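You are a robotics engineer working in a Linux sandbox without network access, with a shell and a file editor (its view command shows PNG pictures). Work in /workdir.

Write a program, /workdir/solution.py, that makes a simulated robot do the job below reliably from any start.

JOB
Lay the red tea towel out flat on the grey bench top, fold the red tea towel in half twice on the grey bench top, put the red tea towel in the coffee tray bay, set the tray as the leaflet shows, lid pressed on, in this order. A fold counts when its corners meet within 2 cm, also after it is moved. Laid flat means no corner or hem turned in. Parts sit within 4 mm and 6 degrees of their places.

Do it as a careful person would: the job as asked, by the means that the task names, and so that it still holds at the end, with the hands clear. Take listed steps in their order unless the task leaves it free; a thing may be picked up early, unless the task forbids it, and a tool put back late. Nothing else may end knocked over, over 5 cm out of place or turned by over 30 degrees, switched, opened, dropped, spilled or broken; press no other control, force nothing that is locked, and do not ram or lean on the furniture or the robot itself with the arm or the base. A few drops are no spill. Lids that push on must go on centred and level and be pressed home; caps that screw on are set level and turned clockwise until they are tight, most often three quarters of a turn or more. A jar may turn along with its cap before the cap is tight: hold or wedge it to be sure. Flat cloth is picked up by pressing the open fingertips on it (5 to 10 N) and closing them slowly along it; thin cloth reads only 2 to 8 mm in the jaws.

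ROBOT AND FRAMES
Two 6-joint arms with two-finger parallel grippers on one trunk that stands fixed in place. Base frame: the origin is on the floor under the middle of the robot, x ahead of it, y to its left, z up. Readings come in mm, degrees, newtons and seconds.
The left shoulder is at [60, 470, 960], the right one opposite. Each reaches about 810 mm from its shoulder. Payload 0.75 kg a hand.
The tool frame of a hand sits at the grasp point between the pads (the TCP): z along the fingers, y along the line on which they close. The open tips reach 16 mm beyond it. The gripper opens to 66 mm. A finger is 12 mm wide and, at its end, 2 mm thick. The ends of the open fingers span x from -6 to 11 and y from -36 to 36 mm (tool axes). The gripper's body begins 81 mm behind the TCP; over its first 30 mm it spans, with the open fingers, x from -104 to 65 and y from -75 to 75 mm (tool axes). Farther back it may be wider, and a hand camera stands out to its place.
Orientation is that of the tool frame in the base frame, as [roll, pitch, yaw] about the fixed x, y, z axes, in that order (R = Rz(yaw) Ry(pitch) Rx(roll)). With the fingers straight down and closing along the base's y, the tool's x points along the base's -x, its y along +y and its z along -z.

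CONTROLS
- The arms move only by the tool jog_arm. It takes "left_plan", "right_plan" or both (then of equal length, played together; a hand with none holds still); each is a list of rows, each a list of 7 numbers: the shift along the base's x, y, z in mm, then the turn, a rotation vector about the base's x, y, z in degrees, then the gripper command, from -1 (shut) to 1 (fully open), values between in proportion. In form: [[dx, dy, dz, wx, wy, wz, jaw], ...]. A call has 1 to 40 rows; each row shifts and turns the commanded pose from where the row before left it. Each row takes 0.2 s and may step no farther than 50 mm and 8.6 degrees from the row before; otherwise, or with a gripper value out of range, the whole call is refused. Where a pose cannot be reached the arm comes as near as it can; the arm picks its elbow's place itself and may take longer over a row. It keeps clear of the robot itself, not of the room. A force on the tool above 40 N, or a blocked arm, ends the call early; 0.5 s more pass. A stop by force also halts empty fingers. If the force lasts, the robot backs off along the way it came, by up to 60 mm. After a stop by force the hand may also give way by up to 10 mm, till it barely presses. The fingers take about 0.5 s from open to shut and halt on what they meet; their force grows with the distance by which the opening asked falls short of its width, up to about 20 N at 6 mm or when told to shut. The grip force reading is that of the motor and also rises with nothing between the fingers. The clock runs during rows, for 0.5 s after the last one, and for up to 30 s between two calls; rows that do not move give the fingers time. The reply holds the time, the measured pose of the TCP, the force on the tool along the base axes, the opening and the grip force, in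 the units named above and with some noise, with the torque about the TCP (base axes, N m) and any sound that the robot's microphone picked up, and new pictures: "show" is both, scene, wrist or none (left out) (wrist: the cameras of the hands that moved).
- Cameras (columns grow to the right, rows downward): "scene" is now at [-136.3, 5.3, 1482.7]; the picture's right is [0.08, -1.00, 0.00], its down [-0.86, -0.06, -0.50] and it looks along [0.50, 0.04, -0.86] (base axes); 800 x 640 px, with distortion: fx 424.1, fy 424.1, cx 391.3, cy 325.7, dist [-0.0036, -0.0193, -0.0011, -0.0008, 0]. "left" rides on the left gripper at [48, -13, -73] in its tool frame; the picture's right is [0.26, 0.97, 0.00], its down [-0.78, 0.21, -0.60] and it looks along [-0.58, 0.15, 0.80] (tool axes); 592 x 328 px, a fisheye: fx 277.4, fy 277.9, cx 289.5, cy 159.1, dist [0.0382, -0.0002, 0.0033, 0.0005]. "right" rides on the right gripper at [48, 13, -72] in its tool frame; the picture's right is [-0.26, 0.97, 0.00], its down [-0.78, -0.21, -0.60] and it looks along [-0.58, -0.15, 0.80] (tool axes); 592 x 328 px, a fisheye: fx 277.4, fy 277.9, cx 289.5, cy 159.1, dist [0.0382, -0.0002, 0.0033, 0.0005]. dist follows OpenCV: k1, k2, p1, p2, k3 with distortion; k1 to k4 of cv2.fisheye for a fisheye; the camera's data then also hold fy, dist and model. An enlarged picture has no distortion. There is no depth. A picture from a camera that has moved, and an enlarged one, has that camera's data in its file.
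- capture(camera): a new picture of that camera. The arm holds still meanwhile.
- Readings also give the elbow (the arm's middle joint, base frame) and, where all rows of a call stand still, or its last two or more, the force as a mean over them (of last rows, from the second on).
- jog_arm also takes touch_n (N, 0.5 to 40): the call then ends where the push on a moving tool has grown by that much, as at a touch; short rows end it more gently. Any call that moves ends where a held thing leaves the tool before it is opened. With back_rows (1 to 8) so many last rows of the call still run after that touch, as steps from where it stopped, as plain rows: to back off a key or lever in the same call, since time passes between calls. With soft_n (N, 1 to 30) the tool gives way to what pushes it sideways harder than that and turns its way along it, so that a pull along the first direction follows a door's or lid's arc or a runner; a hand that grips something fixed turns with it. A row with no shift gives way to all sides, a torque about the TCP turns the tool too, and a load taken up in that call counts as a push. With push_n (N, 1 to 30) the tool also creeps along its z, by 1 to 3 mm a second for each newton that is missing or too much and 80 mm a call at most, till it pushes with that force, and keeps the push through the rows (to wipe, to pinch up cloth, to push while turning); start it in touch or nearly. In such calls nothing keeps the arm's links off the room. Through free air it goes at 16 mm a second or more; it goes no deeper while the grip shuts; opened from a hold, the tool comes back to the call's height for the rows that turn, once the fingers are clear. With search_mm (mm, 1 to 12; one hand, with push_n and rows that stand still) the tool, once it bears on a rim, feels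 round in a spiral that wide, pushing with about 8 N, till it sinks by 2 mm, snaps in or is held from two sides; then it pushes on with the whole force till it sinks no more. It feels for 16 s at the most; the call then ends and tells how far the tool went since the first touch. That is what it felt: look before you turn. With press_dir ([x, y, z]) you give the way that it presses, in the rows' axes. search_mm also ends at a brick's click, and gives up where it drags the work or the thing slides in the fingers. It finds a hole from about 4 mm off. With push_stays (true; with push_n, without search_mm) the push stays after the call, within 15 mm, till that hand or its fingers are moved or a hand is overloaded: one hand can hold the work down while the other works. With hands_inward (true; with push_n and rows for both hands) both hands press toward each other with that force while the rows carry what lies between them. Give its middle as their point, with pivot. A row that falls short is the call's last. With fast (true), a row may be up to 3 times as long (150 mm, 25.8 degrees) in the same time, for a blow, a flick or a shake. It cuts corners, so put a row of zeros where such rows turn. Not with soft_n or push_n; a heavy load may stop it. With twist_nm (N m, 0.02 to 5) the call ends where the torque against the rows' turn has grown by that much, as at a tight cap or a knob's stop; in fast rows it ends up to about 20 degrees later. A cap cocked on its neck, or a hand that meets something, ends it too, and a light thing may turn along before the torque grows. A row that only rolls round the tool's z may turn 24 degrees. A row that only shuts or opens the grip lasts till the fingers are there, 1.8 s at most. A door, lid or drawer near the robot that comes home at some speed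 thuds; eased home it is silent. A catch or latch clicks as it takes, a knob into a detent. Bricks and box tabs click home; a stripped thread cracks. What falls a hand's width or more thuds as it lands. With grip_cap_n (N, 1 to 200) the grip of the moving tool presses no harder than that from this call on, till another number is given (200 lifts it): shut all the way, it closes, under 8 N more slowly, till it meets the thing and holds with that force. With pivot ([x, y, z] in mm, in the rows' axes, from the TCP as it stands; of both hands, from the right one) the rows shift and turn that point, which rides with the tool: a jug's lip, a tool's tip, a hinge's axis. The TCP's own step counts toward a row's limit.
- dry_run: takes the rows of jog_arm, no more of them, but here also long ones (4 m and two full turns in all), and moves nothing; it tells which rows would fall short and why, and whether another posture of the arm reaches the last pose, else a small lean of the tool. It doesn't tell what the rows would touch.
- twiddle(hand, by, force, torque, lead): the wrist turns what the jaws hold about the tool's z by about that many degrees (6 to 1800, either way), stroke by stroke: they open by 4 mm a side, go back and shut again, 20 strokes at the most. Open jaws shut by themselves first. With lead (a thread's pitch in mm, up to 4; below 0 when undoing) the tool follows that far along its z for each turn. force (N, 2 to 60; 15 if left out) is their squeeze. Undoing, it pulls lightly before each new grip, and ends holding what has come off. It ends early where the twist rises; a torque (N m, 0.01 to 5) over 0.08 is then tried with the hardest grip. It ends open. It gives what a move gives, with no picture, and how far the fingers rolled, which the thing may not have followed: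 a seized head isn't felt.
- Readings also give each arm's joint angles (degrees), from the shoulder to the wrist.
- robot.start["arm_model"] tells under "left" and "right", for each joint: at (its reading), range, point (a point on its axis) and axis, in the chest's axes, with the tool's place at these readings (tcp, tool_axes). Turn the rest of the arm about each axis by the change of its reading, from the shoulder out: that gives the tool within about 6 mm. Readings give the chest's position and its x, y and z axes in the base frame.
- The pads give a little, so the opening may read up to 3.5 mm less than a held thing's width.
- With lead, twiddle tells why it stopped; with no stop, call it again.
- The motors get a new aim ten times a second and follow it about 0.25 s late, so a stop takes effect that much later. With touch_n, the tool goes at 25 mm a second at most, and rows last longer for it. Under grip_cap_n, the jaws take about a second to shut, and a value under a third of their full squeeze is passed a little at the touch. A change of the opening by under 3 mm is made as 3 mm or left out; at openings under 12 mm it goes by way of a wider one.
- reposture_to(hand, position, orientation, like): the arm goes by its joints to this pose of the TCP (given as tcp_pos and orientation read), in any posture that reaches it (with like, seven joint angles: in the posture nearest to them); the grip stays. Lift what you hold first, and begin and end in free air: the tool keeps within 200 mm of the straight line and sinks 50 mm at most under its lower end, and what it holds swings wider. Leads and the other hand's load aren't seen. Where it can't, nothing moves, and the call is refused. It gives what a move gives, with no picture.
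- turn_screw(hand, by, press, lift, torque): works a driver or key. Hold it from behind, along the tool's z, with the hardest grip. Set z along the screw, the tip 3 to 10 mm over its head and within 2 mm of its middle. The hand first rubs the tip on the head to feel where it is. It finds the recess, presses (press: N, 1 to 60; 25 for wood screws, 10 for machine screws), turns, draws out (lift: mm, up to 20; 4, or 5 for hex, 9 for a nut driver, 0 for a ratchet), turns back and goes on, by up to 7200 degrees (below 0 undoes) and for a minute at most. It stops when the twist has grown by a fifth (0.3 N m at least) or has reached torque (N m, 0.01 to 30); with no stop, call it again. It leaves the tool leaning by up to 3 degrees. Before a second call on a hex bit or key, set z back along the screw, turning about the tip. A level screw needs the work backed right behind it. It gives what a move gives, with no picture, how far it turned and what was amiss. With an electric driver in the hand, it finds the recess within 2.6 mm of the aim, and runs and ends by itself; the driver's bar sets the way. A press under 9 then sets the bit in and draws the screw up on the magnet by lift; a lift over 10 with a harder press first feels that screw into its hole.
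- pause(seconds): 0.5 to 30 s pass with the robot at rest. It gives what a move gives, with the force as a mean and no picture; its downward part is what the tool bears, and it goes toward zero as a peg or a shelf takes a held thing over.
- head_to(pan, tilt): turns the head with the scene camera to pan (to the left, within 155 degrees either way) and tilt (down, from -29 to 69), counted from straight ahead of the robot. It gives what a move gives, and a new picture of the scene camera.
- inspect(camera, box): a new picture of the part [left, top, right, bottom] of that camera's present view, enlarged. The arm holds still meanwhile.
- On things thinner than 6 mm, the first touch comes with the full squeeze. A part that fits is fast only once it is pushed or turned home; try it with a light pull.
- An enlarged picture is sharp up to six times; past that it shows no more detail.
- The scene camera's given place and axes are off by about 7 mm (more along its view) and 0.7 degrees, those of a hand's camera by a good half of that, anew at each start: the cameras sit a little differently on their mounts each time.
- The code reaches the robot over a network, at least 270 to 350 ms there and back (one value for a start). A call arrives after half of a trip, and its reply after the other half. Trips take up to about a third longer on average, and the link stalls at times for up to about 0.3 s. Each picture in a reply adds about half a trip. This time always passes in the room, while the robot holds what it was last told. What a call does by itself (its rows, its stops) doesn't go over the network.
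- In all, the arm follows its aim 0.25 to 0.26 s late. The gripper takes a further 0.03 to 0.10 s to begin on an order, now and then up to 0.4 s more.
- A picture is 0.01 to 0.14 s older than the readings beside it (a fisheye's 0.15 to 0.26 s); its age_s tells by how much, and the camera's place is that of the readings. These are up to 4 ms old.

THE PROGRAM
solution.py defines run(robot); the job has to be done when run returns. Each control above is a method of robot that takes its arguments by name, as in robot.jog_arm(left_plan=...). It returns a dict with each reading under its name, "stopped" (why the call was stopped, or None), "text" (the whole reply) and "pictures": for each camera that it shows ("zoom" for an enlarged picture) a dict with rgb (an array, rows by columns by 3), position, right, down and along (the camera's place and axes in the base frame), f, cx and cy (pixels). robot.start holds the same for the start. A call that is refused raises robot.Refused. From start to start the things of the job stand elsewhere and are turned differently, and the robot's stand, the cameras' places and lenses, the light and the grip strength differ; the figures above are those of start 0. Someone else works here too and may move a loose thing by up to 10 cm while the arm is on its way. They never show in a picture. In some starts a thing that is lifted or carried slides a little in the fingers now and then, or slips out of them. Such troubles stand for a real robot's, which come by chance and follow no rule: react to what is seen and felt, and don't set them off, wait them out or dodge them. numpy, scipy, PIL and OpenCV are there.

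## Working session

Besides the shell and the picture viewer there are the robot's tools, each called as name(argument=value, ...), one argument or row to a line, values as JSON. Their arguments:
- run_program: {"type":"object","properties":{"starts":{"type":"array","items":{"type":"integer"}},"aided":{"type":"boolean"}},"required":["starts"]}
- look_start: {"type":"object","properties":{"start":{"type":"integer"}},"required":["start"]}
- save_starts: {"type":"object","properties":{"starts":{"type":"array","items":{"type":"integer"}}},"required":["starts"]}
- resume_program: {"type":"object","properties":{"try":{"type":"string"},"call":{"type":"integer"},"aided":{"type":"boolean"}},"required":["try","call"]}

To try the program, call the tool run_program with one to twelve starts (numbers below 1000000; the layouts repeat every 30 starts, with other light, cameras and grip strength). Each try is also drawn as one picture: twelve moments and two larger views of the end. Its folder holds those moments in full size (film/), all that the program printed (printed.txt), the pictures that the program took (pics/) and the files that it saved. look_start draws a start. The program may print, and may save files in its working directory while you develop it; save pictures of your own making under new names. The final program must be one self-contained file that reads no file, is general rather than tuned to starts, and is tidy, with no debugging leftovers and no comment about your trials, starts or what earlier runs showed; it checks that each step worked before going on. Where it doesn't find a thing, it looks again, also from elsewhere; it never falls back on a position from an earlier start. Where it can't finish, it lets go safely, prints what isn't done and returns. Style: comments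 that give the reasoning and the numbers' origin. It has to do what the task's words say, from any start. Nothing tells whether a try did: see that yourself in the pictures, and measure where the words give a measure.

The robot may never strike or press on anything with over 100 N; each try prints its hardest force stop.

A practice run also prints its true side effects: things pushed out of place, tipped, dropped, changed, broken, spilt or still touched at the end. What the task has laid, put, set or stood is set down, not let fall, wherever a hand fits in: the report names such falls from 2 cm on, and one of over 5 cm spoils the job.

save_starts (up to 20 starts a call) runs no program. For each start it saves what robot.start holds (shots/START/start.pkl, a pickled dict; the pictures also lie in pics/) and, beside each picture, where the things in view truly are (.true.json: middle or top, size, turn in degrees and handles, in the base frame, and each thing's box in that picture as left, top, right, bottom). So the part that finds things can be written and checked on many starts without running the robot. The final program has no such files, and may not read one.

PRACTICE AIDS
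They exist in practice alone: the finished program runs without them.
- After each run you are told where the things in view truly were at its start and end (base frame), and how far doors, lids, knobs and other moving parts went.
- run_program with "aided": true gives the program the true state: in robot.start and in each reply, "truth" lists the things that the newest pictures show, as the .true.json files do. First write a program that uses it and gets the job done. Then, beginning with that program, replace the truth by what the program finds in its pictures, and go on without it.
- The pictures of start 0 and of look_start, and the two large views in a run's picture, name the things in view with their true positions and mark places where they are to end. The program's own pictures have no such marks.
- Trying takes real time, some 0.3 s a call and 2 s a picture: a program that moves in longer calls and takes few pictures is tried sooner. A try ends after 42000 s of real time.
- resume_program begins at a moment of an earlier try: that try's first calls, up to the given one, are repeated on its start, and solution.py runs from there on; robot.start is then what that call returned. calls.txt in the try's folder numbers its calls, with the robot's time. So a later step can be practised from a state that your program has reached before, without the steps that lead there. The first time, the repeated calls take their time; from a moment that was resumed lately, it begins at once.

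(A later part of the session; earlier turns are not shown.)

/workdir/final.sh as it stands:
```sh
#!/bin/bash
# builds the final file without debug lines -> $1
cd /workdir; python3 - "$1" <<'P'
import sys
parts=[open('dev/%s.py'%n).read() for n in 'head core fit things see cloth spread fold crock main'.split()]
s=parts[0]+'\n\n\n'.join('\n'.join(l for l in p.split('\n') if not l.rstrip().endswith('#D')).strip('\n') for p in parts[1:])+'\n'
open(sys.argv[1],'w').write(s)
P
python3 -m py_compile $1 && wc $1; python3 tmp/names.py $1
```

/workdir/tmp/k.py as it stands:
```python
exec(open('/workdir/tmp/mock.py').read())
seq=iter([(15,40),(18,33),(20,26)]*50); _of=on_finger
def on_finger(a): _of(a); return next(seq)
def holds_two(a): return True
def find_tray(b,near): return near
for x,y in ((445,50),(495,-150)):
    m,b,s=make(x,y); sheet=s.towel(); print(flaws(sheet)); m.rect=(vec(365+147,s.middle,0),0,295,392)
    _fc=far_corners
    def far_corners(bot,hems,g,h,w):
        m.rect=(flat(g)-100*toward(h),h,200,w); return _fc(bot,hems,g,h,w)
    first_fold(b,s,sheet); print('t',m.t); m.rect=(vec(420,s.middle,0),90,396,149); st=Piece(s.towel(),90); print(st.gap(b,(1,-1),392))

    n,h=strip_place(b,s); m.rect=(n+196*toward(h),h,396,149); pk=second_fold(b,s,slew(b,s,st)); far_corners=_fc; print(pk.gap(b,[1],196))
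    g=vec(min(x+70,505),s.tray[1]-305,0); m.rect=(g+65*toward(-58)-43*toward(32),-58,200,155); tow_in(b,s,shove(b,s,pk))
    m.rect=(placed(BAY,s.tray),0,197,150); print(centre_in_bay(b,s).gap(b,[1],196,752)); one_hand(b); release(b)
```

```bash
cd /workdir; cat dev/spread.py
```

```text
# ---------------------------------------------------------------------------
# The work place
# ---------------------------------------------------------------------------

WORK_VIEW = 8, 47       # the head's pan and tilt that take in all of the bench that the hands reach


class Site:
    """The tray, the leaflet, and the patch of bench where the towel is worked.

    Both hands reach the bench only where the tray stands, so the tray goes to the left for that time."""

    def __init__(self, bot):
        self.bot = bot
        park(bot, bot.left, bot.right)
        self.home = self.tray = look_for(bot, "the tray", -5, 50, self.find_tray)
        self.leaflet = look_for(bot, "the leaflet", *WORK_VIEW, self.find_leaflet)
        x, y, _ = self.home
        self.edge = x - 150 - self.bench_beyond(vec(x - 150, y + 100, BENCH), -AHEAD)
        self.aside = y + np.clip(self.bench_beyond(vec(x + 170, y + 300, BENCH), toward(90)) + 120, 400, 545)
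        # The near hem lies where the hands clear the platform, and the far one keeps off the leaflet's foot.
        self.near = max(self.edge + 25, min(297, self.leaflet[0] - 27 - WIDTH))
        self.middle = float(np.clip(0, y + 72, self.aside - 185 - LENGTH / 2 - 30))
        L('site',self.home,self.leaflet,'0.5 edge %.0f aside %.0f near %.0f middle %.0f'%(self.edge,self.aside-y,self.near,self.middle)) #D

    def find_tray(self):
        poses = lattice(range(330, 560, 8), range(-250, 150, 8), range(-8, 9, 4))
        return calibrate_scene(self.bot, search(Edges(self.bot.scene), TRAY_EDGES, poses, [5, 5, 2])[0])

    def find_leaflet(self):
        poses = self.home * (1, 1, 0) + lattice(range(130, 330, 8), range(-220, 60, 8), range(-12, 13, 3))
        leaflet, merit = search(Edges(self.bot.scene), LEAFLET_EDGES, poses, [5, 5, 2])
        L('leaflet %.2f'%merit) #D
        return leaflet if merit > 0.25 else None

    def read_plan(self):
        self.bot.call("capture", camera="scene")
        leaflet = self.find_leaflet()
        if leaflet is None:
            return None
        self.leaflet = leaflet
        return read_leaflet(self.bot.zoom(placed(on_plan(BAY), leaflet), 130), leaflet)

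    def bench_beyond(self, start, way):
        """How far the pale bench top shows from a point on it in a direction."""
        view = self.bot.scene
        band = grid(start + 300 * way, way, np.cross(UP, way), 300, 60)
        light = np.percentile(sample(view, view.rgb.min(2).astype(np.float32), band), 80, axis=1)
        return float(np.count_nonzero(light > 0.62 * np.percentile(light[:200], 90)))

    def towel(self):
        """The towel as the head sees it: first anywhere on the bench, then enlarged."""
        self.bot.call("capture", camera="scene")
        ring = Spread(self.bot.scene).ring
        pixels = self.bot.scene.pixel(ring)
        return Spread(self.bot.zoom((ring.min(0) + ring.max(0)) / 2, (np.ptp(pixels, axis=0) * (1, 1.25)).max() + 60))

    def pull_tray(self, arm, wall, y):
        """Draw the tray along by the left (1) or the right (-1) wall until its middle is at y. Pushed, it would slew."""
        start = at_height(placed(vec(0, 182.5 * wall, 0), self.tray), 757)
        end = vec(self.home[0], y + 182.5 * wall, 759)
        def pose(tips):
            R = upright(arm, tips, toward(90), [0], 180)
            return tips - R @ TIPS, R
        arm.move(*travel(arm, *pose(start + 45 * UP)), width=56, step=45)
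        arm.settle(*pose(start + 25 * UP), within=3, tries=2)
        arm.go(*pose(start), step=12)
        arm.grip(0, grip_cap_n=200)
        L(_n[0],'  tray w',arm.width) #D
        if arm.width > 3:
            arm.move(*[pose(tips) for tips in np.linspace(start, end, 7)[1:]], step=20)
            self.tray = vec(self.home[0], arm.tips[1] - 182.5 * wall, 0)
        arm.grip(24)
        arm.go(arm.p + 45 * UP, step=15)

    def see_tray(self):
        self.tray = look_for(self.bot, "the tray", WORK_VIEW[0] + 25 * (self.tray[1] > 200), WORK_VIEW[1],
                             lambda: find_tray(self.bot, self.tray))
        L('   tray seen',self.tray) #D
        self.bot.face(*WORK_VIEW)

    is_clear = property(lambda self: self.tray[1] > self.aside - 35)

    def clear(self):
        """Take the tray aside."""
        for _ in range(4):
            if self.is_clear:
                return
            self.pull_tray(self.bot.left, 1, self.aside)
            park(self.bot, self.bot.left)
            self.see_tray()
        raise Undone("the tray would not slide aside")


# ---------------------------------------------------------------------------
# Laying the towel out
# ---------------------------------------------------------------------------

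def pick_up(bot, site):
    """Pinch the towel wherever it lies. Returns the hand that holds it."""
    for attempt in range(6):
        heap = look_for(bot, "the towel", *WORK_VIEW, site.towel)
        spots = heap.ring.mean(0) + RANDOM.normal(0, 25 + 10 * attempt, (30, 3)) * (1, 1, 0)
        spot = max(spots, key=lambda p: min(heap.depth(p), 45) - 0.2 * dist(p, (400, p[1])))
        arm = bot.left if spot[1] > -40 else bot.right
        try:
            pinch(bot, {arm: Patch(spot, toward(arm.bearing(spot) + 90 + (0, 35, -35)[attempt % 3]))}, thick=2, tries=1)
            return arm
        except Undone:
            arm.grip(FULL_WIDTH)
            park(bot, arm)
    raise Undone("the towel could not be picked up")


def take_diagonal(bot, site, holder):
    """Get two opposite corners into the hands. What hangs lowest is a corner, and from there the opposite one."""
    holder.go(*reaching(holder, at_height(holder.tips, max(holder.tips[2], 1020)), holder.R), step=25)
    p = vec(380, np.clip(holder.p[1], -60, 280), 1350)
    holder.swing(p, holder.radial(p, 10), step=30)
    keep(holder)
    for _ in range(6):
        taker = bot.right if holder is bot.left else bot.left
        if holder is bot.right:
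            site.clear()
        taker.swing(*wait_pose(taker), step=45, width=FULL_WIDTH)
        for twist, deeper in ((0, -4), (22, 6), (-20, -14), (10, 0)):
            length = catch(bot, taker, holder, twist + RANDOM.uniform(-8, 8), deeper)
            if length:
                break
        else:
            break
        if length > LENGTH + 8 and site.is_clear:
            return
        hand_over(bot, holder, taker)
        holder = taker
    raise Undone("two opposite corners could not be caught")


def lay_triangle(bot, site):
    """Stretch the diagonal and lay it down, both halves trailing."""
    arms = bot.left, bot.right
    x, y = max(site.near, 290), max(site.middle, site.home[1] + 75)
    ways = {arm: vec(350, y + 130 * arm.side, 1200) for arm in arms}
    bot.move({arm: arm.arc(p, arm.radial(p, 25, -125 * arm.side)) for arm, p in ways.items()}, step=25)
    pair = Pair(bot, 455, {arm: down(-90 * arm.side) for arm in arms})
    bot.move({arm: arm.arc(*pair.pose(arm, vec(x + 30, y + 160 * arm.side, 1085), 0, 25)) for arm in arms}, step=25)
    pair.go((vec(x + 30, y, 1085), 0, 25), step=12)
    pair.go(*[(vec(x + dx, y, BENCH + z), 0, 25) for dx, z in ((-20, 250), (20, 200), (115, 115), (235, 35))], step=20)
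    pair.span = 425     # let go under tension, the cloth would spring back in a heap
    pair.go((vec(x + 255, y, BENCH + 28), 0, 25), step=10)


def let_go(bot, arm):
    arm.grip(40)
    arm.move((arm.p + vec(0, 30 * arm.side, 10), None), (arm.p + vec(0, 30 * arm.side, 80), None))
    park(bot, arm)


def take_long_hem(bot, site):
    """Each tip of the triangle shares a long hem with the farther hand. The other hand takes the uppermost tip."""
    triangle, choices = site.towel(), []
    pt(bot,'triangle') #D
    for tip in triangle.corners:
        keeper, arm = sorted((bot.left, bot.right), key=lambda arm: -dist(arm.tips, tip.point))
        legs = sorted(tip.legs, key=lambda leg: -leg @ (keeper.tips - tip.point))
        if 60 < tip.angle < 120 and tip.point[0] < keeper.tips[0] - 110 and 0.72 < dist(keeper.tips, tip.point) / LENGTH < 1.05:
            choices.append((hem_shows(triangle.view, tip.point, legs[0], 230), keeper, arm, Hem(tip.point, *legs, depth=26)))
            L('   tip',tip.point[:2],'ang %.0f blunt %.0f d %.0f shows %.2f'%(tip.angle,tip.blunt,dist(keeper.tips,tip.point),choices[-1][0])) #D
    shows, keeper, arm, hem = max(choices, key=lambda choice: choice[0], default=(0, None, None, None))
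    if shows < 0.7:
        raise Undone("no tip of the triangle lies free")
    let_go(bot, arm)
    hem.sweep = 0
    pinch(bot, {arm: hem})
    return Pair(bot, LENGTH - hem.along - 10, {either: down(90 * arm.side) for either in (arm, keeper)})


def lay_sheet(bot, site, pair):
    """Hang the towel from its long hem and draw it down onto the bench, away from the robot.

    The way starts shallow, which bends the bottom hem back before it bears weight and could tuck under.
    It ends so low that the flap in the jaws cannot fall back beneath the fingers."""
    hang, span = WIDTH - pair.bite, pair.span

    def at(x, z, lean=5):
        return vec(site.near + x, site.middle, BENCH + z), 0, lean
    pair.span, pair.splay = span - 20, 18
    pair.go(at(60, hang + 70, 0), step=25)
    pair.span = span + 3
    pair.go(at(-20, hang + 50, 0), step=15)
    bot.zoom(vec(site.near-20,site.middle,920),400); bites(bot) #D
    pair.go(at(-63, hang + 30), at(-63, hang + 14), step=12)
    bot.call("pause", seconds=1)
    pair.splay = 0      # for room beside the crockery
    pair.go(at(40, hang - 32, 0), at(hang - 22, 30, 0), at(hang - 4, 11, 5), step=15)
    bot.zoom(vec(430,site.middle,740),300) #D
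    stroke_off(bot, 16, AHEAD, [(22, 0), (38, 3), (38, 40)])
    return site.towel()


def flaws(sheet):
    """By how many mm the outline falls short of a flat towel's, at its worst corner or side."""
    a, b, c, d = corners = sheet.quad()
    sides = [LENGTH - dist(a.point, b.point), LENGTH - dist(c.point, d.point), WIDTH - dist(a.point, c.point), WIDTH - dist(b.point, d.point)]
    L('   sides short',np.array(sides),'blunt',np.array([k.blunt for k in corners]),'ang',np.array([k.angle for k in corners]).round(),'area %.3f'%(sheet.area/LENGTH/WIDTH),len(sheet.corners)) #D
    return max(*sides, *[2 * k.blunt for k in corners], 20 * (len(sheet.corners) - 4), 350 * (1 - sheet.area / LENGTH / WIDTH))


def near_hem(sheet):
    """The left and right end of the near long hem, and the direction from it onto the cloth."""
    a, b = (flat(corner.point) for corner in sheet.quad()[:2])
    if dist(a, b) < LENGTH - 45 or abs(heading(a - b) - 90) > 25 or sheet.area < 0.65 * LENGTH * WIDTH:
        raise Undone("the near hem does not lie free")
    return a, b, np.cross(unit(a - b), UP)


def take_near_hem(bot, site, sheet):
    """Take both corners of the near long hem by their faces. Pinched up, they would come out creased and uneven."""
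    left, right = bot.left, bot.right
    a, b, u = near_hem(sheet)
    # A hand that leans for scooping reaches 140 mm back, and the platform begins at x = 196.
    drag(bot, {arm: np.linspace((a + b) / 2 + 120 * u + arm.side * 150 * unit(a - b), vec(365 + 120, site.middle + arm.side * 153, 0), 10)
               for arm in (left, right)})
    a, b, u = near_hem(site.towel())
    pt(bot,'DRAGGED') #D
    v, ahead = unit(a - b), heading(u)
    Rs = {arm: down(90 * arm.side) for arm in (left, right)}
    # A pleat raises the hem for the first finger to go under. It draws each corner in by half its width.
    pinch(bot, {left: Pleat(b + 205 * v, u)}, thick=0)
    tips, R = at_height(left.tips + 18 * u + 20 * v, BENCH + 58), leaning(leaning(down(ahead + 180), -v, 30), -u, 12)
    left.go(*reaching(left, tips, R), step=10)
    hems = {left: Hem(a - 25 * v - 15 * u, -v, u), right: Hem(b + 42 * v - 15 * u, v, u)}
    trace(right, hems[right], about_z(ahead) @ Rs[right], left, 140, 38)
    left.grip(40)
    tips, R = at_height(b + 20 * v + 21 * u, BENCH + 42), leaning(leaning(down(ahead - 90), v, 12), -u, 15)
    bot.move({left: [(left.p + 70 * UP + 30 * v, None)] * 2, right: [(right.p + 20 * UP, None), reaching(right, tips, R)]}, step=12)
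    keep(right)
    trace(left, hems[left], about_z(ahead) @ Rs[left], right, 300, 28)
    pair = Pair(bot, LENGTH - 55, Rs, 27)
    pair.splay = 15
    pair.go((at_height((left.tips + right.tips) / 2, BENCH + 55), ahead, 0), step=12)
    for arm, hem in hems.items():
        hem.along = 22 + 0.7 * (overhang(arm) - 26)     # a hem that flares looks longer, and one that curls shorter
        held(arm, hem) #D
    pair.span = LENGTH - hems[left].along - hems[right].along
    return pair, hems


def one_hand(bot):
    """After a mishap: free all hands but one that still holds the towel, and return that one."""
    holder = max((arm for arm in (bot.left, bot.right) if holding(arm)), key=lambda arm: RANDOM.random(), default=None)
    for arm in (bot.left, bot.right):
        if arm is not holder:
            let_go(bot, arm)
    return holder


def put_down(bot, site, holder):
    """Trail the hanging towel out on the free bench, to be picked up by another spot."""
    if holder and site.is_clear:
        high, low = vec(360, 0, 1280), vec(400, site.middle + 120 * holder.side, BENCH + 45)
        way = [(p, holder.radial(p, pitch)) for p, pitch in zip(np.linspace(high, low, 6), np.linspace(20, 70, 6))]
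        holder.move(*holder.arc(*way[0]), *way[1:], step=25)
        let_go(bot, holder)


def shake_out(bot, site, holder):
    """From a heap, or from the one hand that holds it anyhow, get the towel's long hem into both hands."""
    try:
        take_diagonal(bot, site, holder or pick_up(bot, site))
    except Undone:
        put_down(bot, site, one_hand(bot))      # it hangs doubled, or with no corner at the bottom
        raise
    L(_n[0],'DIAGONAL',bot.clock) #D
    lay_triangle(bot, site)
    return take_long_hem(bot, site)


def lay_flat(bot, site, pair):
    """Laying it again by the near hem turns the towel over, so what was creased in the fingers then hangs free."""
    for last in (False, False, False, True):
        sheet = lay_sheet(bot, site, pair)
        pt(bot,'SHEET') #D
        if flaws(sheet) < 15:   # a flat towel's outline is within 10 mm, and the narrowest turned hem takes off 20
            return sheet
        if last:
            raise Undone("the towel does not lie flat")
        pair, _ = take_near_hem(bot, site, sheet)
        L(_n[0],'NEAR HEM',bot.clock) #D
```

```bash
cd /workdir; cat dev/fold.py dev/main.py
```

```text
# ---------------------------------------------------------------------------
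# Folding
# ---------------------------------------------------------------------------

# The corners have to meet within 20 mm. The head tells their distance to about 3 mm, and a hand from close by to 2.
# So the head only sorts out packets that are plainly askew, and the hand has the last word.
GAP, ROUGH_GAP = 18, 23
IN_BAY = BENCH + 11     # the height of the folded towel's layers in the tray


def far_corners(bot, hems, guess, ahead, width):
    """For each hand the corner on which it is to lay its own, and the heading of that end."""
    end, ahead = find_end(bot.zoom(at_height(guess - 50 * toward(ahead), BENCH), 150 + width / 2.5), guess, ahead, width)
    v = toward(ahead + 90)
    return {arm: Hem(end + arm.side * width / 2 * v, -arm.side * v, -toward(ahead), hem.along - 1, 24)
            for arm, hem in hems.items()}, ahead


def come_down(bot, pair, corners, ahead, lean, steps, reach=20):
    """Bring each hand toward its corner by steps of (mm short, height), aiming anew by its own camera between them."""
    Rs = {arm: pair.pose(arm, at_height(corner.corner, BENCH + 22), ahead, lean)[1] for arm, corner in corners.items()}
    for k, (short, height) in enumerate(steps):
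        if k:
            for arm, corner in corners.items():
                corner.align(arm.look(), reach)
            L('   aim',*[c.shift[:2] for c in corners.values()]) #D
        bot.move({arm: [(at_height(corner.grasp - short * toward(ahead), BENCH + height) - Rs[arm] @ TIPS, Rs[arm])]
                  for arm, corner in corners.items()}, step=9)
        keep(*corners)


def roll_crease(bot, corners, mapped, ahead):
    """Edge each hand forward until its end of the crease has rolled to the middle of the cloth.

    A hand holds more or less of the cloth, by 2 cm. The crease tells how much, since it moves on in jumps of 21 mm,
    and for a hold of the usual depth the last jump comes 37 mm short of the corner."""
    u, moving = toward(ahead), list(corners)
    middle = at_height(sum(corner.corner for corner in mapped.values()) / 2 - WIDTH / 2 * u, BENCH)
    o='' #D
    while moving:
        view = bot.zoom(middle, 270)
        for arm in list(moving):
            short = (corners[arm].grasp - arm.tips) @ u
            o+=' %s%.0f:%d'%(arm.name[0],short,mapped[arm].to_crease(view)) #D
            if mapped[arm].to_crease(view) < WIDTH / 2 + 7 or short < 26:
                corners[arm].depth += np.clip(0.85 * (short - 37), -3, 29)
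                moving.remove(arm)
        if moving and bot.rows({arm: [[*(2 * u), 0, 0, 0, arm.jaw]] * 3 for arm in moving})["stopped"]:
            raise Undone("the fold was hindered")
    L(_n[0],'  roll',o) #D


def let_down(bot, ahead):
    stroke_off(bot, 30, toward(ahead), [(14, 6), (34, 12), (40, 60)])


def first_fold(bot, site, sheet):
    """Turn the near long hem over onto the far one. Lifting it also draws the far one within reach."""
    pair, hems = take_near_hem(bot, site, sheet)
    L(_n[0],'HELD 1') #D
    foot = vec(max(285, site.edge + 25), site.middle, BENCH)
    pair.go(*[(foot + vec(x, 0, z), 0, lean) for x, z, lean in ((45, 112, -15), (0, 130, -21), (18, 117, -28))], step=12)
    corners, ahead = far_corners(bot, hems, foot + 195 * AHEAD, 0, LENGTH)
    mapped = {arm: copy.copy(corner) for arm, corner in corners.items()}
    # The upper layer will take the inner way round the second fold and gain 1 cm at the right end, so it goes to the left.
    corners[bot.right].along += 9
    corners[bot.left].along -= 7
    end = sum(corner.grasp for corner in corners.values()) / 2
    pair.go((at_height(end - 130 * toward(ahead), BENCH + 98), ahead, -35), step=12)
    pair.splay = 0
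    come_down(bot, pair, corners, ahead, -35, [(102, 75), (80, 60)], 35)
    roll_crease(bot, corners, mapped, ahead)
    come_down(bot, pair, corners, ahead, -35, [(19, 60), (10, 42), (2, 25)])
    v=bot.zoom(at_height(foot+130*AHEAD,740),270); L('   lowB',*[m.to_crease(v) for m in mapped.values()]) #D
    let_down(bot, ahead)
    strip = Piece(site.towel(), ahead + 90)
    L('   beyond',*['%.0f'%((strip.corner(a.side,-1)-m.corner)@toward(ahead)) for a,m in mapped.items()]); pf(bot,'FOLD1'); uv(bot,strip.ahead,'  ') #D
    return strip


def end_grip(arm, ahead):
    """The hands lean apart, both with the camera on the left, to fit side by side at the strip's end."""
    return leaning(down(ahead + 90), -arm.side * toward(ahead + 90), 20 if arm.side > 0 else 28)


def strip_place(bot, site):
    """The near end and the heading with most room for the strip, which has to point between leaflet and tray."""
    leaflet = placed(line((0, -210, 0), (0, 210, 0), 3).reshape(-1, 3), site.leaflet)
    tray = placed(line((-128, -185, 0), (128, -185, 0), 3).reshape(-1, 3), site.tray)

    def room(place):
        near, ahead = vec(*place[:2], 0), place[2]
        left, right = near + WIDTH / 4 * toward(ahead + 90), near - WIDTH / 4 * toward(ahead + 90)
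        local = abs((np.vstack([leaflet, tray]) - near - LENGTH / 2 * toward(ahead)) @ about_z(ahead))[:, :2] - (LENGTH / 2, WIDTH / 4)
        gaps = (np.where(local.max(1) > 0, np.hypot(*local.clip(0).T), local.max(1)).min(), left[0] - site.edge, right[0] - 330,
                right[1] - (site.home[1] - 90), 590 - dist(left, bot.left.shoulder), 620 - dist(right, bot.right.shoulder))
        return min(*gaps, 35) - 0.25 * abs(ahead - 38) - 0.05 * dist(near, (345, 0))
    best = max(lattice(range(320, 421, 10), range(-70, 141, 10), range(25, 56, 5)), key=room)
    return vec(*best[:2], 0), best[2]


def slew(bot, site, strip):
    """Turn the strip on the bench until one end points at the robot, where both hands reach it."""
    near, ahead = strip_place(bot, site)
    middle, half = near + LENGTH / 2 * toward(ahead), LENGTH / 2 - 40
    drag(bot, {arm: [strip.middle + t * (middle - strip.middle)    # drawn apart a little, so that it stays smooth
                     + arm.side * (half + 3 * (t > 0)) * toward(strip.ahead + t * (ahead - strip.ahead)) for t in np.linspace(0, 1, 10)]
               for arm in (bot.left, bot.right)})
    return Piece(site.towel(), ahead)


def holds_two(arm):
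    """Unloaded, one layer reads up to 2.3 mm in the jaws and two from 2.7 on. The pads give 0.013 mm for each newton."""
    return holding(arm) and arm.width + 0.013 * arm.bot.now[arm.name + "_grasp_force"] > 2.5


def scoop(arm, hem, R, entry):
    """Take a corner of two layers by its faces: a finger goes under where the hem is raised, and runs along it."""
    R = leaning(R, hem.inward, 45)

    def at(along, depth, z):
        return at_height(hem.corner + along * hem.leg + depth * hem.inward, z) - lower_finger(R), R
    for deeper in (0, 4):
        arm.move(*travel(arm, *at(20, -25, BENCH + 35)), width=FULL_WIDTH, step=45)
        arm.calibrate()
        hem.align(arm.look(), 32)
        arm.go(*at(20, -20, BENCH + 15), width=SCOOP_WIDTH, step=12)
        arm.rows(still(arm, 8), **pressing(3))
        floor = lower_tip(arm)[2]
        hem.align(arm.look(), 20, lambda p: floor)
        arm.move(at(25, -25, floor + 25), at(entry - 4, -20, floor + 25), at(entry - 2, -10, floor + 2), step=8)
        arm.go(*at(entry, 21 + deeper, floor + 2), step=6, **pressing(2))
        # The corner creeps some 10 mm toward the finger as it rides up on it.
        arm.move(at(entry - 10, 23 + deeper, floor + 5), at(27 + deeper, 19 + deeper, floor + 4), step=5)
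        shut_on_lower(arm)
        L(_n[0],'   scoop a%.0f w %.1f f %.0f'%(hem.along,arm.width,arm.bot.now['right_grasp_force'])) #D
        if holds_two(arm):
            return True
        arm.grip(SCOOP_WIDTH)
        arm.go(arm.p - 45 * arm.R[:, 2], step=12)
    return False


def take_strip_end(bot, site, strip):
    """The left hand pinches up the closed corner of the strip's near end, and the right one scoops up the open one."""
    left, right = arms = bot.left, bot.right
    for depth in (28, 32):
        hems = {arm: Hem(corner.point, -arm.side * strip.v, strip.u, 14, depth) for arm, corner in zip(arms, strip.spread.quad(strip.ahead))}
        hems[left].rise = 25
        pinch(bot, {left: hems[left]}, {left: end_grip(left, strip.ahead)}, thick=2)
        if scoop(right, hems[right], end_grip(right, strip.ahead), strip.width - 50):
            hems[left].along, hems[right].along = 20, 19    # how far beside the leaning fingers the edges come to lie
            return hems
        left.go(left.p - 10 * UP, step=8)
        stroke_off(bot, 30, -strip.u, [(30, 3), (36, 50)])
        strip = Piece(site.towel(), strip.ahead)
        pf(bot,'AGAIN') #D
        if strip.gap(bot, [-1], LENGTH) > STRIP_GAP + 2:
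            break
    raise Undone("both layers of the strip's end could not be taken")


def second_fold(bot, site, strip):
    """Turn the strip's near end over onto its far one. Lifting it also draws the far one within reach."""
    left, right = arms = bot.left, bot.right
    hems, ahead, u = take_strip_end(bot, site, strip), strip.ahead, strip.u
    L(_n[0],'HELD 2') #D
    start = at_height((left.tips + right.tips) / 2, BENCH + 55)
    pair = Pair(bot, (left.tips - right.tips) @ strip.v + 4, {arm: end_grip(arm, 0) for arm in arms})
    bot.move({arm: arm.arc(*pair.pose(arm, start + arm.side * pair.span / 2 * strip.v, ahead, 0)) for arm in arms}, step=10, twist=5)
    held(right,hems[right]) #D
    # The crease is to lie as near as the head still sees it, and as far right as the hand keeps off the crockery.
    crease = vec(max(300, site.edge + 70), max(site.home[1] - 120, -125), BENCH)
    pair.go(*[(crease - back * u + up * UP, ahead, lean) for back, up, lean in ((15, 110, -7), (66, 175, -13), (30, 150, -18))], step=12)
    corners, ahead = far_corners(bot, hems, crease + LENGTH / 2 * u, ahead, strip.width)
    end, u = sum(corner.grasp for corner in corners.values()) / 2, toward(ahead)
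    pair.go(*[(at_height(end - short * u, BENCH + height), ahead, -22) for short, height in ((175, 135), (135, 95))], step=11)
    come_down(bot, pair, corners, ahead, -22, [(100, 70), (80, 60)], 35)
    # A double crease rolls on smoothly, and the corner lands as far ahead as the hand's advance and height came to.
    come_down(bot, pair, corners, ahead, -22, [(64, 58), (47, 55), (32, 40), (20, 25)])
    bot.zoom(at_height(end-100*u,750),190); uv(bot,ahead,'  ') #D
    whole = holds_two(right)
    let_down(bot, ahead)
    packet = Piece(site.towel(), ahead)
    uv(bot,packet.ahead,'FOLD2 t=%d'%bot.clock) #D
    if not whole:
        raise Undone("a layer slipped in the second fold")
    return packet


# ---------------------------------------------------------------------------
# Into the bay
# ---------------------------------------------------------------------------

def sight_bay(bot, site):
    """Hold the empty hand over the bay and find where it truly is there."""
    arm, bay = bot.left, placed(BAY, site.tray)
    sight, R = Sight(arm), down(site.tray[2] + 90)
    arm.move(*travel(arm, at_height(bay + vec(30, 0, 0), 850), R), width=FULL_WIDTH, step=45)
    for _ in range(3):
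        sight.look(placed(np.concatenate([TRAY_EDGES, TRAY_FOOT]), site.tray), bay)
        if sight.sure:
            return sight.offset
    return np.zeros(3)


def shove(bot, site, packet):
    """Draw the packet by its closed corner to the tray's side. It swings round as it goes, to trail that corner."""
    site.see_tray()
    start = packet.corner(-1, 1) + 35 * packet.u - 32 * packet.v
    goal = flat(placed(vec(70, -305, 0), site.tray))    # this leaves 7 cm for a finger between that corner and the wall
    goal[0] = min(goal[0], 505)     # as far as an upright pinch reaches
    bend = vec(start[0], 0.65 * start[1] + 0.35 * goal[1], 0)
    drag(bot, {bot.left: [*np.linspace(start, bend, 4)[:3], *np.linspace(bend, goal - vec(10, 50, 0), 6), goal]})
    return Piece(site.towel(), -65)


def tow_in(bot, site, packet):
    """Tow the packet over the rim by its closed corner. Hanging, it would fall open; trailing, its layers stay as they lie."""
    uv(bot,packet.ahead,'SHOVED') #D
    arm, bay, along = bot.left, placed(BAY, site.tray) - flat(sight_bay(bot, site)), site.tray[2]
    hem = Hem(packet.corner(-1, 1), -packet.v, packet.u, 12, 29)
    pinch(bot, {arm: hem}, {arm: upright(arm, hem.spot, packet.u, side=packet.ahead + 90)}, thick=2.5, tries=5)
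    L(_n[0],'HELD 3'); bot.call('capture',camera='scene'); uv(bot,packet.ahead,'  ') #D

    def over(x, y, z, spine):
        return reaching(arm, at_height(bay + about_z(along) @ vec(x, y, 0), BENCH + z), down(along + spine + 90))
    # The way runs along the far wall and then the left one, and the hand turns as the trailing packet does.
    x, y, _ = about_z(-along) @ (arm.tips - bay)
    arm.move(over(x, y + 30, 65, packet.ahead), over(85, -160, 65, -55), over(85, 0, 65, -53), step=14)
    arm.move(over(75, 50, 65, -49), over(40, 75, 65, -39), over(-30, 76, 55, -18), over(-60, 70, 42, -8), over(-81, 64, 32, 0), step=10)
    bot.zoom(bay,200); uv(bot,0,'  in') #D
    arm.go(*over(-78, 61, 24, 0), step=6)
    arm.grip(24)
    bot.call("pause", seconds=0.5)
    arm.go(arm.p + 60 * UP, step=10)
    park(bot, arm)


def in_bay(bot, site):
    """The packet as it lies in the bay. A corner that leans on the wall shows up to 12 mm beyond the bay's floor."""
    site.see_tray()
    bay, along = placed(BAY, site.tray), site.tray[2]
    packet = Piece(Spread(bot.zoom(bay, 230), IN_BAY), along)
    uv(bot,packet.ahead,'BAY'); pf(bot,'BAYED'); L('   ends',*[((packet.corner(1, side) - bay) @ about_z(along))[:2] for side in (1, -1)]) #D
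    if any((abs((packet.corner(1, side) - bay) @ about_z(along))[:2] > BAY_HALF + 12).any() for side in (1, -1)):
        raise Undone("the towel does not lie in the bay")
    return packet


def gap_from_close(bot, packet):
    """The head misses hems that face away from it, so the left hand looks at the open corner from the other side."""
    arm, u, v, side = bot.left, -packet.u, packet.v, packet.ahead - 52
    spot = at_height(packet.corner(1, -1) + 20 * (u + v), IN_BAY)
    in_sight = vec(-63, 16, 80)     # in tool axes, 19 cm along the camera's view
    R = leaning(down(side), toward(side), 18)
    R = reaching(arm, spot + R @ (TIPS - in_sight) + 15 * toward(arm.bearing(spot)), R)[1]
    arm.move(*travel(arm, spot - R @ in_sight, R), width=FULL_WIDTH, step=45)
    ring = Spread(arm.look(), IN_BAY).ring
    spot += np.clip(ring[np.argmin(ring @ (u + v))] + 20 * (u + v) - spot, -30, 30)
    arm.go(spot - R @ in_sight, R)
    view = arm.zoom(spot, 170)
    park(bot, arm)
    return stagger(view, u, v, IN_BAY, reach=36, least=16)


def bring_tray_back(bot, site):
    """Each hand draws the tray as far as it reaches. It stops 12 mm short, for the finger between it and the board."""
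    aim = goal = site.home[1] + 12
    for _ in range(5):
        arm = bot.left if site.tray[1] > 230 else bot.right
        site.pull_tray(arm, -1, 185 if arm is bot.left else aim)
        park(bot, arm)
        site.see_tray()
        if dist(site.tray, site.home) < 30:
            return
        if abs(site.tray[1] - goal) < 50:   # so much the hand is off its reading here
            aim += 0.7 * (goal - site.tray[1])
    if dist(site.tray, site.home) > 45:     # the job allows 50
        raise Undone("the tray would not slide back")
# ---------------------------------------------------------------------------
# The job
# ---------------------------------------------------------------------------

# One round from heap to bay takes about 700 s. Cloth never falls the same way twice, so a fresh round is worth a try.
PATIENCE = 6000


def check(bot, gap, limit, fault):
    """Once the time for fresh rounds is nearly spent, what is close to the limit has to do."""
    if gap > limit + 3 * (bot.clock > PATIENCE - 1200):
        raise Undone("%s (%.0f mm)" % (fault, gap))


def stow_towel(bot, site):
    """Lay the towel flat, fold it twice and put it in the bay. Whatever comes out wrong is taken up and begun again."""
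    holder = None
    for _ in range(40):
        if bot.clock > PATIENCE:
            break
        try:
            pair = shake_out(bot, site, holder)
            L(_n[0],'LONG HEM',bot.clock) #D
            strip = first_fold(bot, site, lay_flat(bot, site, pair))
            check(bot, strip.gap(bot, (1, -1), LENGTH), GAP, "the first fold is askew")
            packet = second_fold(bot, site, slew(bot, site, strip))
            check(bot, packet.gap(bot, [1], LENGTH / 2), ROUGH_GAP - 2, "the second fold is askew")
            tow_in(bot, site, shove(bot, site, packet))
            packet = in_bay(bot, site)
            check(bot, packet.gap(bot, [1], LENGTH / 2, IN_BAY), ROUGH_GAP, "the fold came apart on the way")
            check(bot, gap_from_close(bot, packet), GAP, "the corners do not meet")
            L(_n[0],'STOWED',bot.clock) #D
            return
        except (Undone, bot.robot.Refused, ValueError) as mishap:   # ValueError: a picture with nothing to measure in it
            print("Starting the towel again:", mishap)
            import traceback; L(_n[0],'UNDONE t=%d'%bot.clock,mishap,'' if isinstance(mishap,Undone) else traceback.format_exc()[-700:]) #D
            holder = one_hand(bot)
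    raise Undone("the towel would not come out right")


def release(bot):
    """Set down whatever a hand still holds, and take both hands clear."""
    for arm in (bot.left, bot.right):
        if holding(arm):
            arm.go(*reaching(arm, at_height(arm.tips, BENCH + 45), arm.R), step=12, touch_n=15)
        let_go(bot, arm)


def run(robot):
    bot = Bot(robot)
    steps = [("lay the towel flat, fold it twice and put it in the bay", stow_towel),
             ("put the tray back", bring_tray_back), ("set the tray", set_tray)]
    try:
        site = Site(bot)
        while steps:
            steps[0][1](bot, site)
            steps.pop(0)
    except (Undone, robot.Refused) as mishap:
        print("Stopped: %s. Not done: %s." % (mishap, "; ".join(name for name, _ in steps)))
        release(bot)
```

```bash
cd /workdir; sed -i 's/STRIP_GAP + 2/GAP + 2/' dev/fold.py; sed -i 's/centre_in_bay(b,s).gap(b,\[1\],196,752))/in_bay(b,s).gap(b,[1],196,752)); print(gap_from_close(b,in_bay(b,s)))/' tmp/k.py; cat dev/wrap.py; cat dev/dbg.py; ./bp.sh main "T=1400"; python3 tmp/k.py 2>&1 | tail -30; ./final.sh tmp/f.py
```

```text
_run=run
def run(robot):
    P.update(PARAMS)
    try: _run(robot)
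    except Cut: L('CUT')
    except Exception:
        import traceback; L(traceback.format_exc()[-900:])
import pickle
np.set_printoptions(precision=1,suppress=True,linewidth=170)
_f=open('log.txt','w'); _n=[0]
def L(*a): print(*a,file=_f,flush=True)
_call=Bot.call
class Cut(Exception): pass
def _c(self,control,**k):
    if self.now['clock']>P.get('T',1e9): raise Cut()
    r=_call(self,control,**k); _n[0]+=1; _b[0]=self
    if r.get('stopped'): L('   STOP',_n[0],r['stopped'][:100])
    for l in r['text'].split('\n'):
        if 'sound' in l or 'short' in l: L('   ',_n[0],l[:140])
    for a in ('left','right'):
        q=self.now[a+'_joint angles']; bad=q[5]<0 or abs(q[4])>170
        if bad!=_flip.get(a,False): L('   FLIP',_n[0],a,q); _flip[a]=bad
    return r
_b=[0]; _flip={}; P={}; _t=[]
Bot.call=_c
def st(a,tag=''): L(_n[0],tag,a.bot.now['clock'],a.name[0],'p',a.p,'F',a.force,'w',a.width,a.bot.now[a.name+'_grasp_force'])
def towel(b):
    t=[x for x in b.now.get('truth',[]) if x['name']=='red tea towel']
    return t[0] if t else None
def pt(b,tag=''):
    t=towel(b); L(_n[0],tag,'t=%.0f'%b.now['clock'],t and ' '.join('%d,%d,%d'%(c[0],c[1],c[2]-740) for c in t['own_corners'])+' top %d open %.2f'%(t['top_z']-740,t['lies_open']))
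def corners(b): return np.array(towel(b)['own_corners'],float) if towel(b) else np.zeros((4,3))
def near(b,p):
    C=corners(b); return flat(C[np.argmin(np.hypot(*(C-p)[:,:2].T))])
def thing(b,n): return [x for x in b.now['truth'] if x['name']==n][0]
def look(b,tag,yc=-30):
    v=b.zoom(vec(430,yc,740),400); s=Spread(v); pt(b,tag)
    L('  area %.0f'%(s.area/1000),[(c.point[:2].astype(int).tolist(),int(c.angle),int(c.blunt)) for c in s.corners]); return s
_k=[0]
def dbg(im): _k[0]+=1; cv2.imwrite('dbg%03d.png'%_k[0],im)
def show(v,item,curves=None):
    im=v.rgb[...,::-1].copy()
    for c,col in ((curves,(255,0,255)),(item.shape.outline(item.pose[None],v.position),(0,255,0))):
        if c is not None:
            for p in v.pixel(c).reshape(-1,2):
                if abs(p).max()<2000: cv2.circle(im,tuple(int(x) for x in p*16),12,col,-1,cv2.LINE_AA,4)
    _k[0]+=1; cv2.imwrite('dbg%03d_%03d.jpg'%(_k[0],_n[0]),im)
def tr(b,item,goal):
    if 'truth' not in b.now: return
    T=[x for x in b.now['truth'] if x['name'] in('espresso cup','sugar pot','milk flask','sugar pot lid') and (x['name']=='sugar pot lid')==(item.kind=='lid')]; t=[x for x in b.now['truth'] if x['name']=='coffee tray']
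    if not T or not t: return
    c=(item.top+item.foot)/2; x=min(T,key=lambda x:dist(x['centre'],c)); rings=placed(RINGS,[*t[0]['centre'][:2],t[0]['yaw']+90]); ring=min(rings,key=lambda r:dist(r,goal.top))
    tt=vec(*x['centre'])-at_height(ring,(goal.top+goal.foot)[2]/2); L('      true',tt,x['foot_top_z'] if item.kind=='lid' and 'foot_top_z' in x else '','tilt',x['tilt'],'%.0f'%item.tilt,'ERR',c-(goal.top+goal.foot)/2-tt)
def drawn(v,curves):
    im=v.rgb[...,::-1].copy()
    for p in np.nan_to_num(v.pixel(curves).reshape(-1,2)):
        if abs(p).max()<2000: cv2.circle(im,tuple(int(x) for x in p*16),12,(255,0,255),-1,cv2.LINE_AA,4)
    return im
def pf(b,tag='',*_):
    if 'truth' not in b.now: return
    if not towel(b) or tag in('held','down'): b.call('capture',camera='scene')
    t=towel(b)
    if not t: return
    C=corners(b); D=np.linalg.norm(C[:,None]-C,axis=2); o=np.sort(D[np.triu_indices(4,1)])
    y=[x for x in b.now['truth'] if x['name']=='coffee tray bay']; K=np.array(t['corners'])[:,:2]
    L(_n[0],tag,'t=%.0f'%b.now['clock'],' '.join('%d,%d,%d'%(c[0],c[1],c[2]-740) for c in C),'top %d open %.2f'%(t['top_z']-740,t['lies_open']),'GAP',*(o[[0,1,5]].round() if o[5]<100 else o[:2].round()),*(['bay',K.min(0)-y[0]['top'][:2],K.max(0)-y[0]['top'][:2]] if y and tag[:3]=='BAY' else []))
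SITES={265.4:([440.4,52.2,.4],[659.6,-27.5,-.1],218,290,87,[422.7,589.3,-6.4],-4),361.8:([489.2,-104.4,-.5],[711,-187.1,-1.7],268,293,0,[482.7,426,-2.9],-4.7),
882.6:([413.8,-43.5,-.6],[632.9,-121.3,-2],236,290,0,[412.9,515,-.3],11.6),408.8:([460,7.6,.7],[699.3,-87.2,-.3],237,290,43,[451.4,569.9,-1.8],4.7),
247.8:([397.1,-154.1,.3],[623.6,-242.8,-1.2],222,284,-21,[425.7,380.8,5.8],2.2),266.9:([447.5,-96.9,-.2],[675.8,-194.1,-2.1],225,290,0,[448.7,450.3,-1.2],10)}
def resumed(b):
    b.call('head_to',pan=8,tilt=47); t=np.array(thing(b,'coffee tray')['centre'][:2])
    home,leaflet,edge,near,middle,tray,e=min(SITES.values(),key=lambda s:dist(s[5],t))
    s=Site.__new__(Site); s.bot=b; s.home,s.leaflet,s.tray=vec(*home),vec(*leaflet),vec(*tray); s.edge,s.near,s.middle,s.aside=edge,near,middle,home[1]+545
    b.scene_error[2]=e; return s
def crease(view,end,h,width,half):
    u=toward(h); M=sample(view,votes(view),grid(at_height(end-half*u,BENCH+2),u,toward(h+90),60,int(width/2))); n=M.shape[1]
    return np.array([half+60-int(np.argmin(M[:,k].sum(1).cumsum())) for k in (slice(n-45,n-15),slice(15,45))])
def held(a,hem):
    a.look()
    if not towel(a.bot): return
    C=corners(a.bot); C=C[np.linalg.norm(C-a.tips,axis=1)<70]; s=np.sign(a.R[:,1]@hem.inward)
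    L('     HOLD',a.name[0],'a%d d%d'%(hem.along,hem.depth),'w %.1f f %.0f'%(a.width,a.bot.now[a.name+'_grasp_force']),*['(%.0f %.0f %.0f)'%tuple((c-a.tips)@a.R*(1,s,-1)) for c in C])
def uv(b,h,tag=''):
    if not towel(b): return
    C=corners(b); z=C[:,2]-740; C=(C-C[np.argmin(z+1e-3*np.arange(4))])@about_z(h); D=np.linalg.norm(C[:,None]-C,axis=2)
    L(_n[0],tag,'UV',*['(%.0f %.0f %.0f)'%(c[0],c[1],k) for c,k in zip(C,z)],'top %d MAX %.0f'%(towel(b)['top_z']-740,D.max()))
def snap(b,tag,p,size=133):
    v=b.zoom(at_height(p,742),size); _k[0]+=1
    pickle.dump((v.__dict__,corners(b),p),open('snap%03d_%s.pkl'%(_k[0],tag),'wb')); return v
_rng=np.random.default_rng()
def draw(hems):
    if not P.get('scan') or not all(getattr(h,'near',0) for h in hems.values()): return 6,6
    for h in hems.values():
        h.along,h.depth,h.bias,h.sweep=[float(_rng.choice(c)) for c in ((22,33,44),(17,21,25),(-1.5,-.5,.5),(0,1))]; h.along+=h.extra
    return float(_rng.choice((5,10))),int(_rng.choice((2,6)))
def bites(b):
    C=corners(b)
    for a in (b.left,b.right):
        D=C[np.argsort(-a.side*C[:,1])[:2]]; D=D[np.argsort(D[:,2])]; L('   BITE',a.name[0],'%.0f'%(295-(a.tips[2]-D[0,2])),*['%.0f'%x for x in (D[1]-a.tips)*(1,a.side,1)],'%.0f'%np.linalg.norm(D[1]-D[0]))
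def checked(b,v,c,u,w,ends,gap):
    C=corners(b); C=C[np.argsort(np.linalg.norm(C-c,axis=1))]; C=C[:2] if dist(C[2],c)>300 else C; _k[0]+=1
    L(_n[0],'   CHECK %.0f true %.0f (%.0f %.0f z%.0f)'%(gap,np.linalg.norm(C[:,None]-C,axis=2).max(),np.ptp(C@u),np.ptp(C@w),np.ptp(C[:,2])),*['%d,%d'%e for e in ends])
    pickle.dump((v.__dict__,C,c,u,w),open('check%03d.pkl'%_n[0],'wb'))
built
0.5502283362572875
   piece [546.8  52.8] 25  396 x 149 fill 0.999
     l shift [ 1.3 -0.5] level -0.2 z 740
376    scoop a14 w 1.6 f 20
376 HELD 2
   end 0.96 [520.6 -42.2] 25 guess off [0. 0.]
   aim [-1.8 -0.8] [-1.8 -0.8]
   aim [-0.9 -0.4] [-1.8 -0.8]
   aim [-0.9 -0.4] [-0.9 -0.4]
   aim [-0.9 -0.4] [-1.3  0.5]
   piece [429.3 -84.3] 25  200 x 149 fill 0.999
403    CHECK 1 true 0 (0 0 z0) 0,0 0,0
0.8501665110796237
   tray seen [495. 390.   0.]
   piece [502.2   7.1] -58  200 x 155 fill 0.999
   sight 0.03 [-0.5 -0.6 -1.8] [ 0.9 -0.1 -0.3]
   sight 0.03 [ 0.4 -0.9 -1.7] [ 1.  -0.3 -0.1]
   sight 0.03 [-0.3 -0.9 -1.7] [ 1.1 -0.6 -0.2]
     l shift [ 1.4 -0.3] level -0.2 z 740
434 HELD 3
   tray seen [495. 390.   0.]
   piece [487.  467.9] 0  195 x 148 fill 0.997
   ends [89.6 68. ] [ 89.6 -80.2]
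447    CHECK 1 true 0 (0 0 z0) 0,0 0,0
0.9397786608511438
   tray seen [495. 390.   0.]
   piece [487.  467.9] 0  195 x 148 fill 0.997
   ends [89.6 68. ] [ 89.6 -80.2]
456    CHECK 38 true 0 (0 0 z0) 0,0 0,0 38,0
38.46497705700067
  2173  14522 106532 tmp/f.py
unused globals {'ring', 'run'}
unused methods []
unused attrs set()
long lines 15 158
```

```bash
cd /workdir; cat tmp/mock.py; sed -n '/^def stagger/,$p' dev/see.py; cat tmp/ev2.py; ls check*.pkl
```

```text
import json,sys,os
os.makedirs('/tmp/mock',exist_ok=True); src=open('/workdir/solution.py').read(); os.chdir('/tmp/mock'); exec(compile(src,'/workdir/solution.py','exec'))
L=lambda *a:print(*a)
class Mock:
    class Refused(Exception): pass
    def __init__(s):
        s.p={'left':vec(300,680,1040),'right':vec(300,-680,1040)}; s.R={a:down(180) for a in s.p}; s.w={a:66. for a in s.p}; s.t=0
        s.rect=(vec(437,0,0),0,295,392); s.scene=json.load(open('/workdir/runs/163_start57/pics/'+sorted([f for f in os.listdir('/workdir/runs/163_start57/pics') if f.endswith('scene.json')])[5])); s.start=s.rep(); s.start['pictures']={'scene':s.pic('scene')}
    def rep(s):
        r=dict(clock=s.t,stopped=None,text='',pictures={})
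        for a in s.p: r.update({a+'_tcp_pos':s.p[a]-vec(0,0,6),a+'_orientation':Rotation.from_matrix(s.R[a]).as_euler('xyz',degrees=True),a+'_gripper_width':max(s.w[a],1.6),a+'_grasp_force':20,a+'_ft_force':[0,0,0],a+'_torque':[0,0,0],a+'_joint angles':[0,0,0,0,0,50,0]})
        return r
    def pic(s,c,box=None):
        if c=='scene': j=dict(s.scene)
        else:
            k=1 if c=='left' else -1; R=s.R[c]; j=dict(position=s.p[c]-vec(0,0,6)+R@vec(48,-13*k,-73),right=R@vec(.26*k,.97,0),down=R@vec(-.78,.21*k,-.6),along=R@vec(-.58,.15*k,.8),f=277.4,cx=289.5,cy=159.1,dist=[.038,0,0,0],model='fisheye')
        h,w=(640,800) if c=='scene' else (328,592)
        if box: z=800/(box[2]-box[0]); j.update(f=j['f']*z,fy=j['f']*z,cx=(j['cx']-box[0])*z,cy=(j['cy']-box[1])*z,dist=[0]*5)
        j['rgb']=np.full((h,w,3),170,np.uint8); P_=View(j).on_level(np.stack(np.meshgrid(np.arange(w),np.arange(h)),-1),741)
        m,hd,a,b=s.rect; q=abs((P_-m)@about_z(hd)); j['rgb'][(q[...,0]<a/2)&(q[...,1]<b/2)]=(190,60,55); j['rgb']+=np.random.randint(0,5,j['rgb'].shape).astype(np.uint8); return j
    def jog_arm(s,left_plan=None,right_plan=None,**k):
        for a,pl in (('left',left_plan),('right',right_plan)):
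            if pl is None: continue
            assert 0<len(pl)<=40 and (left_plan is None or right_plan is None or len(left_plan)==len(right_plan)); bad=None
            for r in (pl[:11] if 'twist_nm' in k else pl):
                assert np.linalg.norm(r[:3])<=50 and np.linalg.norm(r[3:6])<=8.6 and abs(r[6])<=1,r
                s.p[a]=s.p[a]+r[:3]; s.R[a]=Rotation.from_rotvec(r[3:6],degrees=True).as_matrix()@s.R[a]; s.w[a]=(r[6]+1)*33
                A=getattr(s.bot,a); q=A.joints(s.p[a],s.R[a])
                if q[1]>70 or abs(q[3])>172 or not 4<q[4]<126 or abs(q[5])>175: bad=q.round()
                body=s.p[a]+np.array([[x,y,z] for x,y in ((-104,0),(65,0),(0,75),(0,-75)) for z in (-81,-111)])@s.R[a].T
                if ((body[:,0]<205)&(body[:,2]<840)).any() or body[:,2].min()<750: bad='body',body.min(0).round()
            if bad is not None: print('   LIMIT',_n[0]+1,a,bad,s.p[a].round())
            if 'push_n' in k: s.p[a][2]+=746-min((s.p[a]+s.R[a]@vec(4,y*s.w[a]/2,16))[2] for y in (1,-1))
        s.t+=.2*len(left_plan or right_plan)+.9; return s.rep()
    def capture(s,camera): s.t+=.6; r=s.rep(); r['pictures'][camera]=s.pic(camera); return r
    def head_to(s,**k): return s.capture('scene')
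    def inspect(s,camera,box): s.t+=.6; r=s.rep(); r['pictures']['zoom']=s.pic(camera,box); return r
    def pause(s,seconds): s.t+=seconds; return s.rep()
def make(x=445,y=-50):
    m=Mock(); b=m.bot=Bot(m); s=Site.__new__(Site); s.bot=b; s.home=vec(x,y,0); s.leaflet=vec(x+225,y-85,0); s.tray=vec(x,y+540,0); s.edge=x-222; s.near=max(s.edge+25,290); s.aside=y+545; s.middle=float(np.clip(0,y+72,y+134)); m.rect=(vec(s.near+147,s.middle,0),0,295,392)
    return m,b,s
def stagger(view, u, v, z, reach=84, least=8):
    """How far apart the layers end at the corner of the folded towel from which u and v point along its edges.

    Layers that cross make steps in the outline, and the others show by their hems."""
    ring = evenly(Spread(view, z).outline, 0.5)
    close = np.linalg.norm(ring - ring[np.argmin(ring @ (u + v))], axis=1) < 42
    corner = at_height((ring[close] @ u).min() * u + (ring[close] @ v).min() * v, z)
    ends = [tuple(innermost_hem(view, corner + 14 * edge, edge, inward, reach, least) for edge, inward in ((v, u), (u, v)))]
    ends += [((ring[i] - corner) @ u, (ring[i] - corner) @ v) for i in vertices(ring, 6) if close[i]]
    # A corner that is turned in leaves a crease across the corner.
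    if innermost_hem(view, corner + 7 * u + 38 * v, unit(u - v), unit(u + v), reach // 2, 2 * least):
        ends.append((45, 45))
    # Some corners are hidden, so the truth lies between the greatest distance seen and the greatest that the hems allow.
    gap = (max(dist(a, b) for a in ends for b in ends) + np.hypot(*np.max(ends, 0))) / 2
    checked(_b[0], view, corner, u, v, ends, gap) #D
    return gap
import sys,glob,pickle,re
sys.path.insert(0,'/workdir/tmp')
from f import *
O={}
for f in sorted(glob.glob('/workdir/runs/1[67]?_*/check*.pkl')):
    try: vd,C,c,u,w=pickle.load(open(f,'rb'))
    except Exception: continue
    v=View.__new__(View); v.__dict__=vd; hand=v.position[2]<1200
    if hand and v.axes[2,2]>-.88: continue
    g=stagger(v,u,w,c[2],*((36,16) if hand else ())); O.setdefault('hand' if hand else len(C),[]).append((round(np.linalg.norm(C[:,None]-C,axis=2).max()),round(g)))
for k in O: print(k,*['%d:%d'%x for x in sorted(O[k])])ls: cannot access 'check*.pkl': No such file or directory
```

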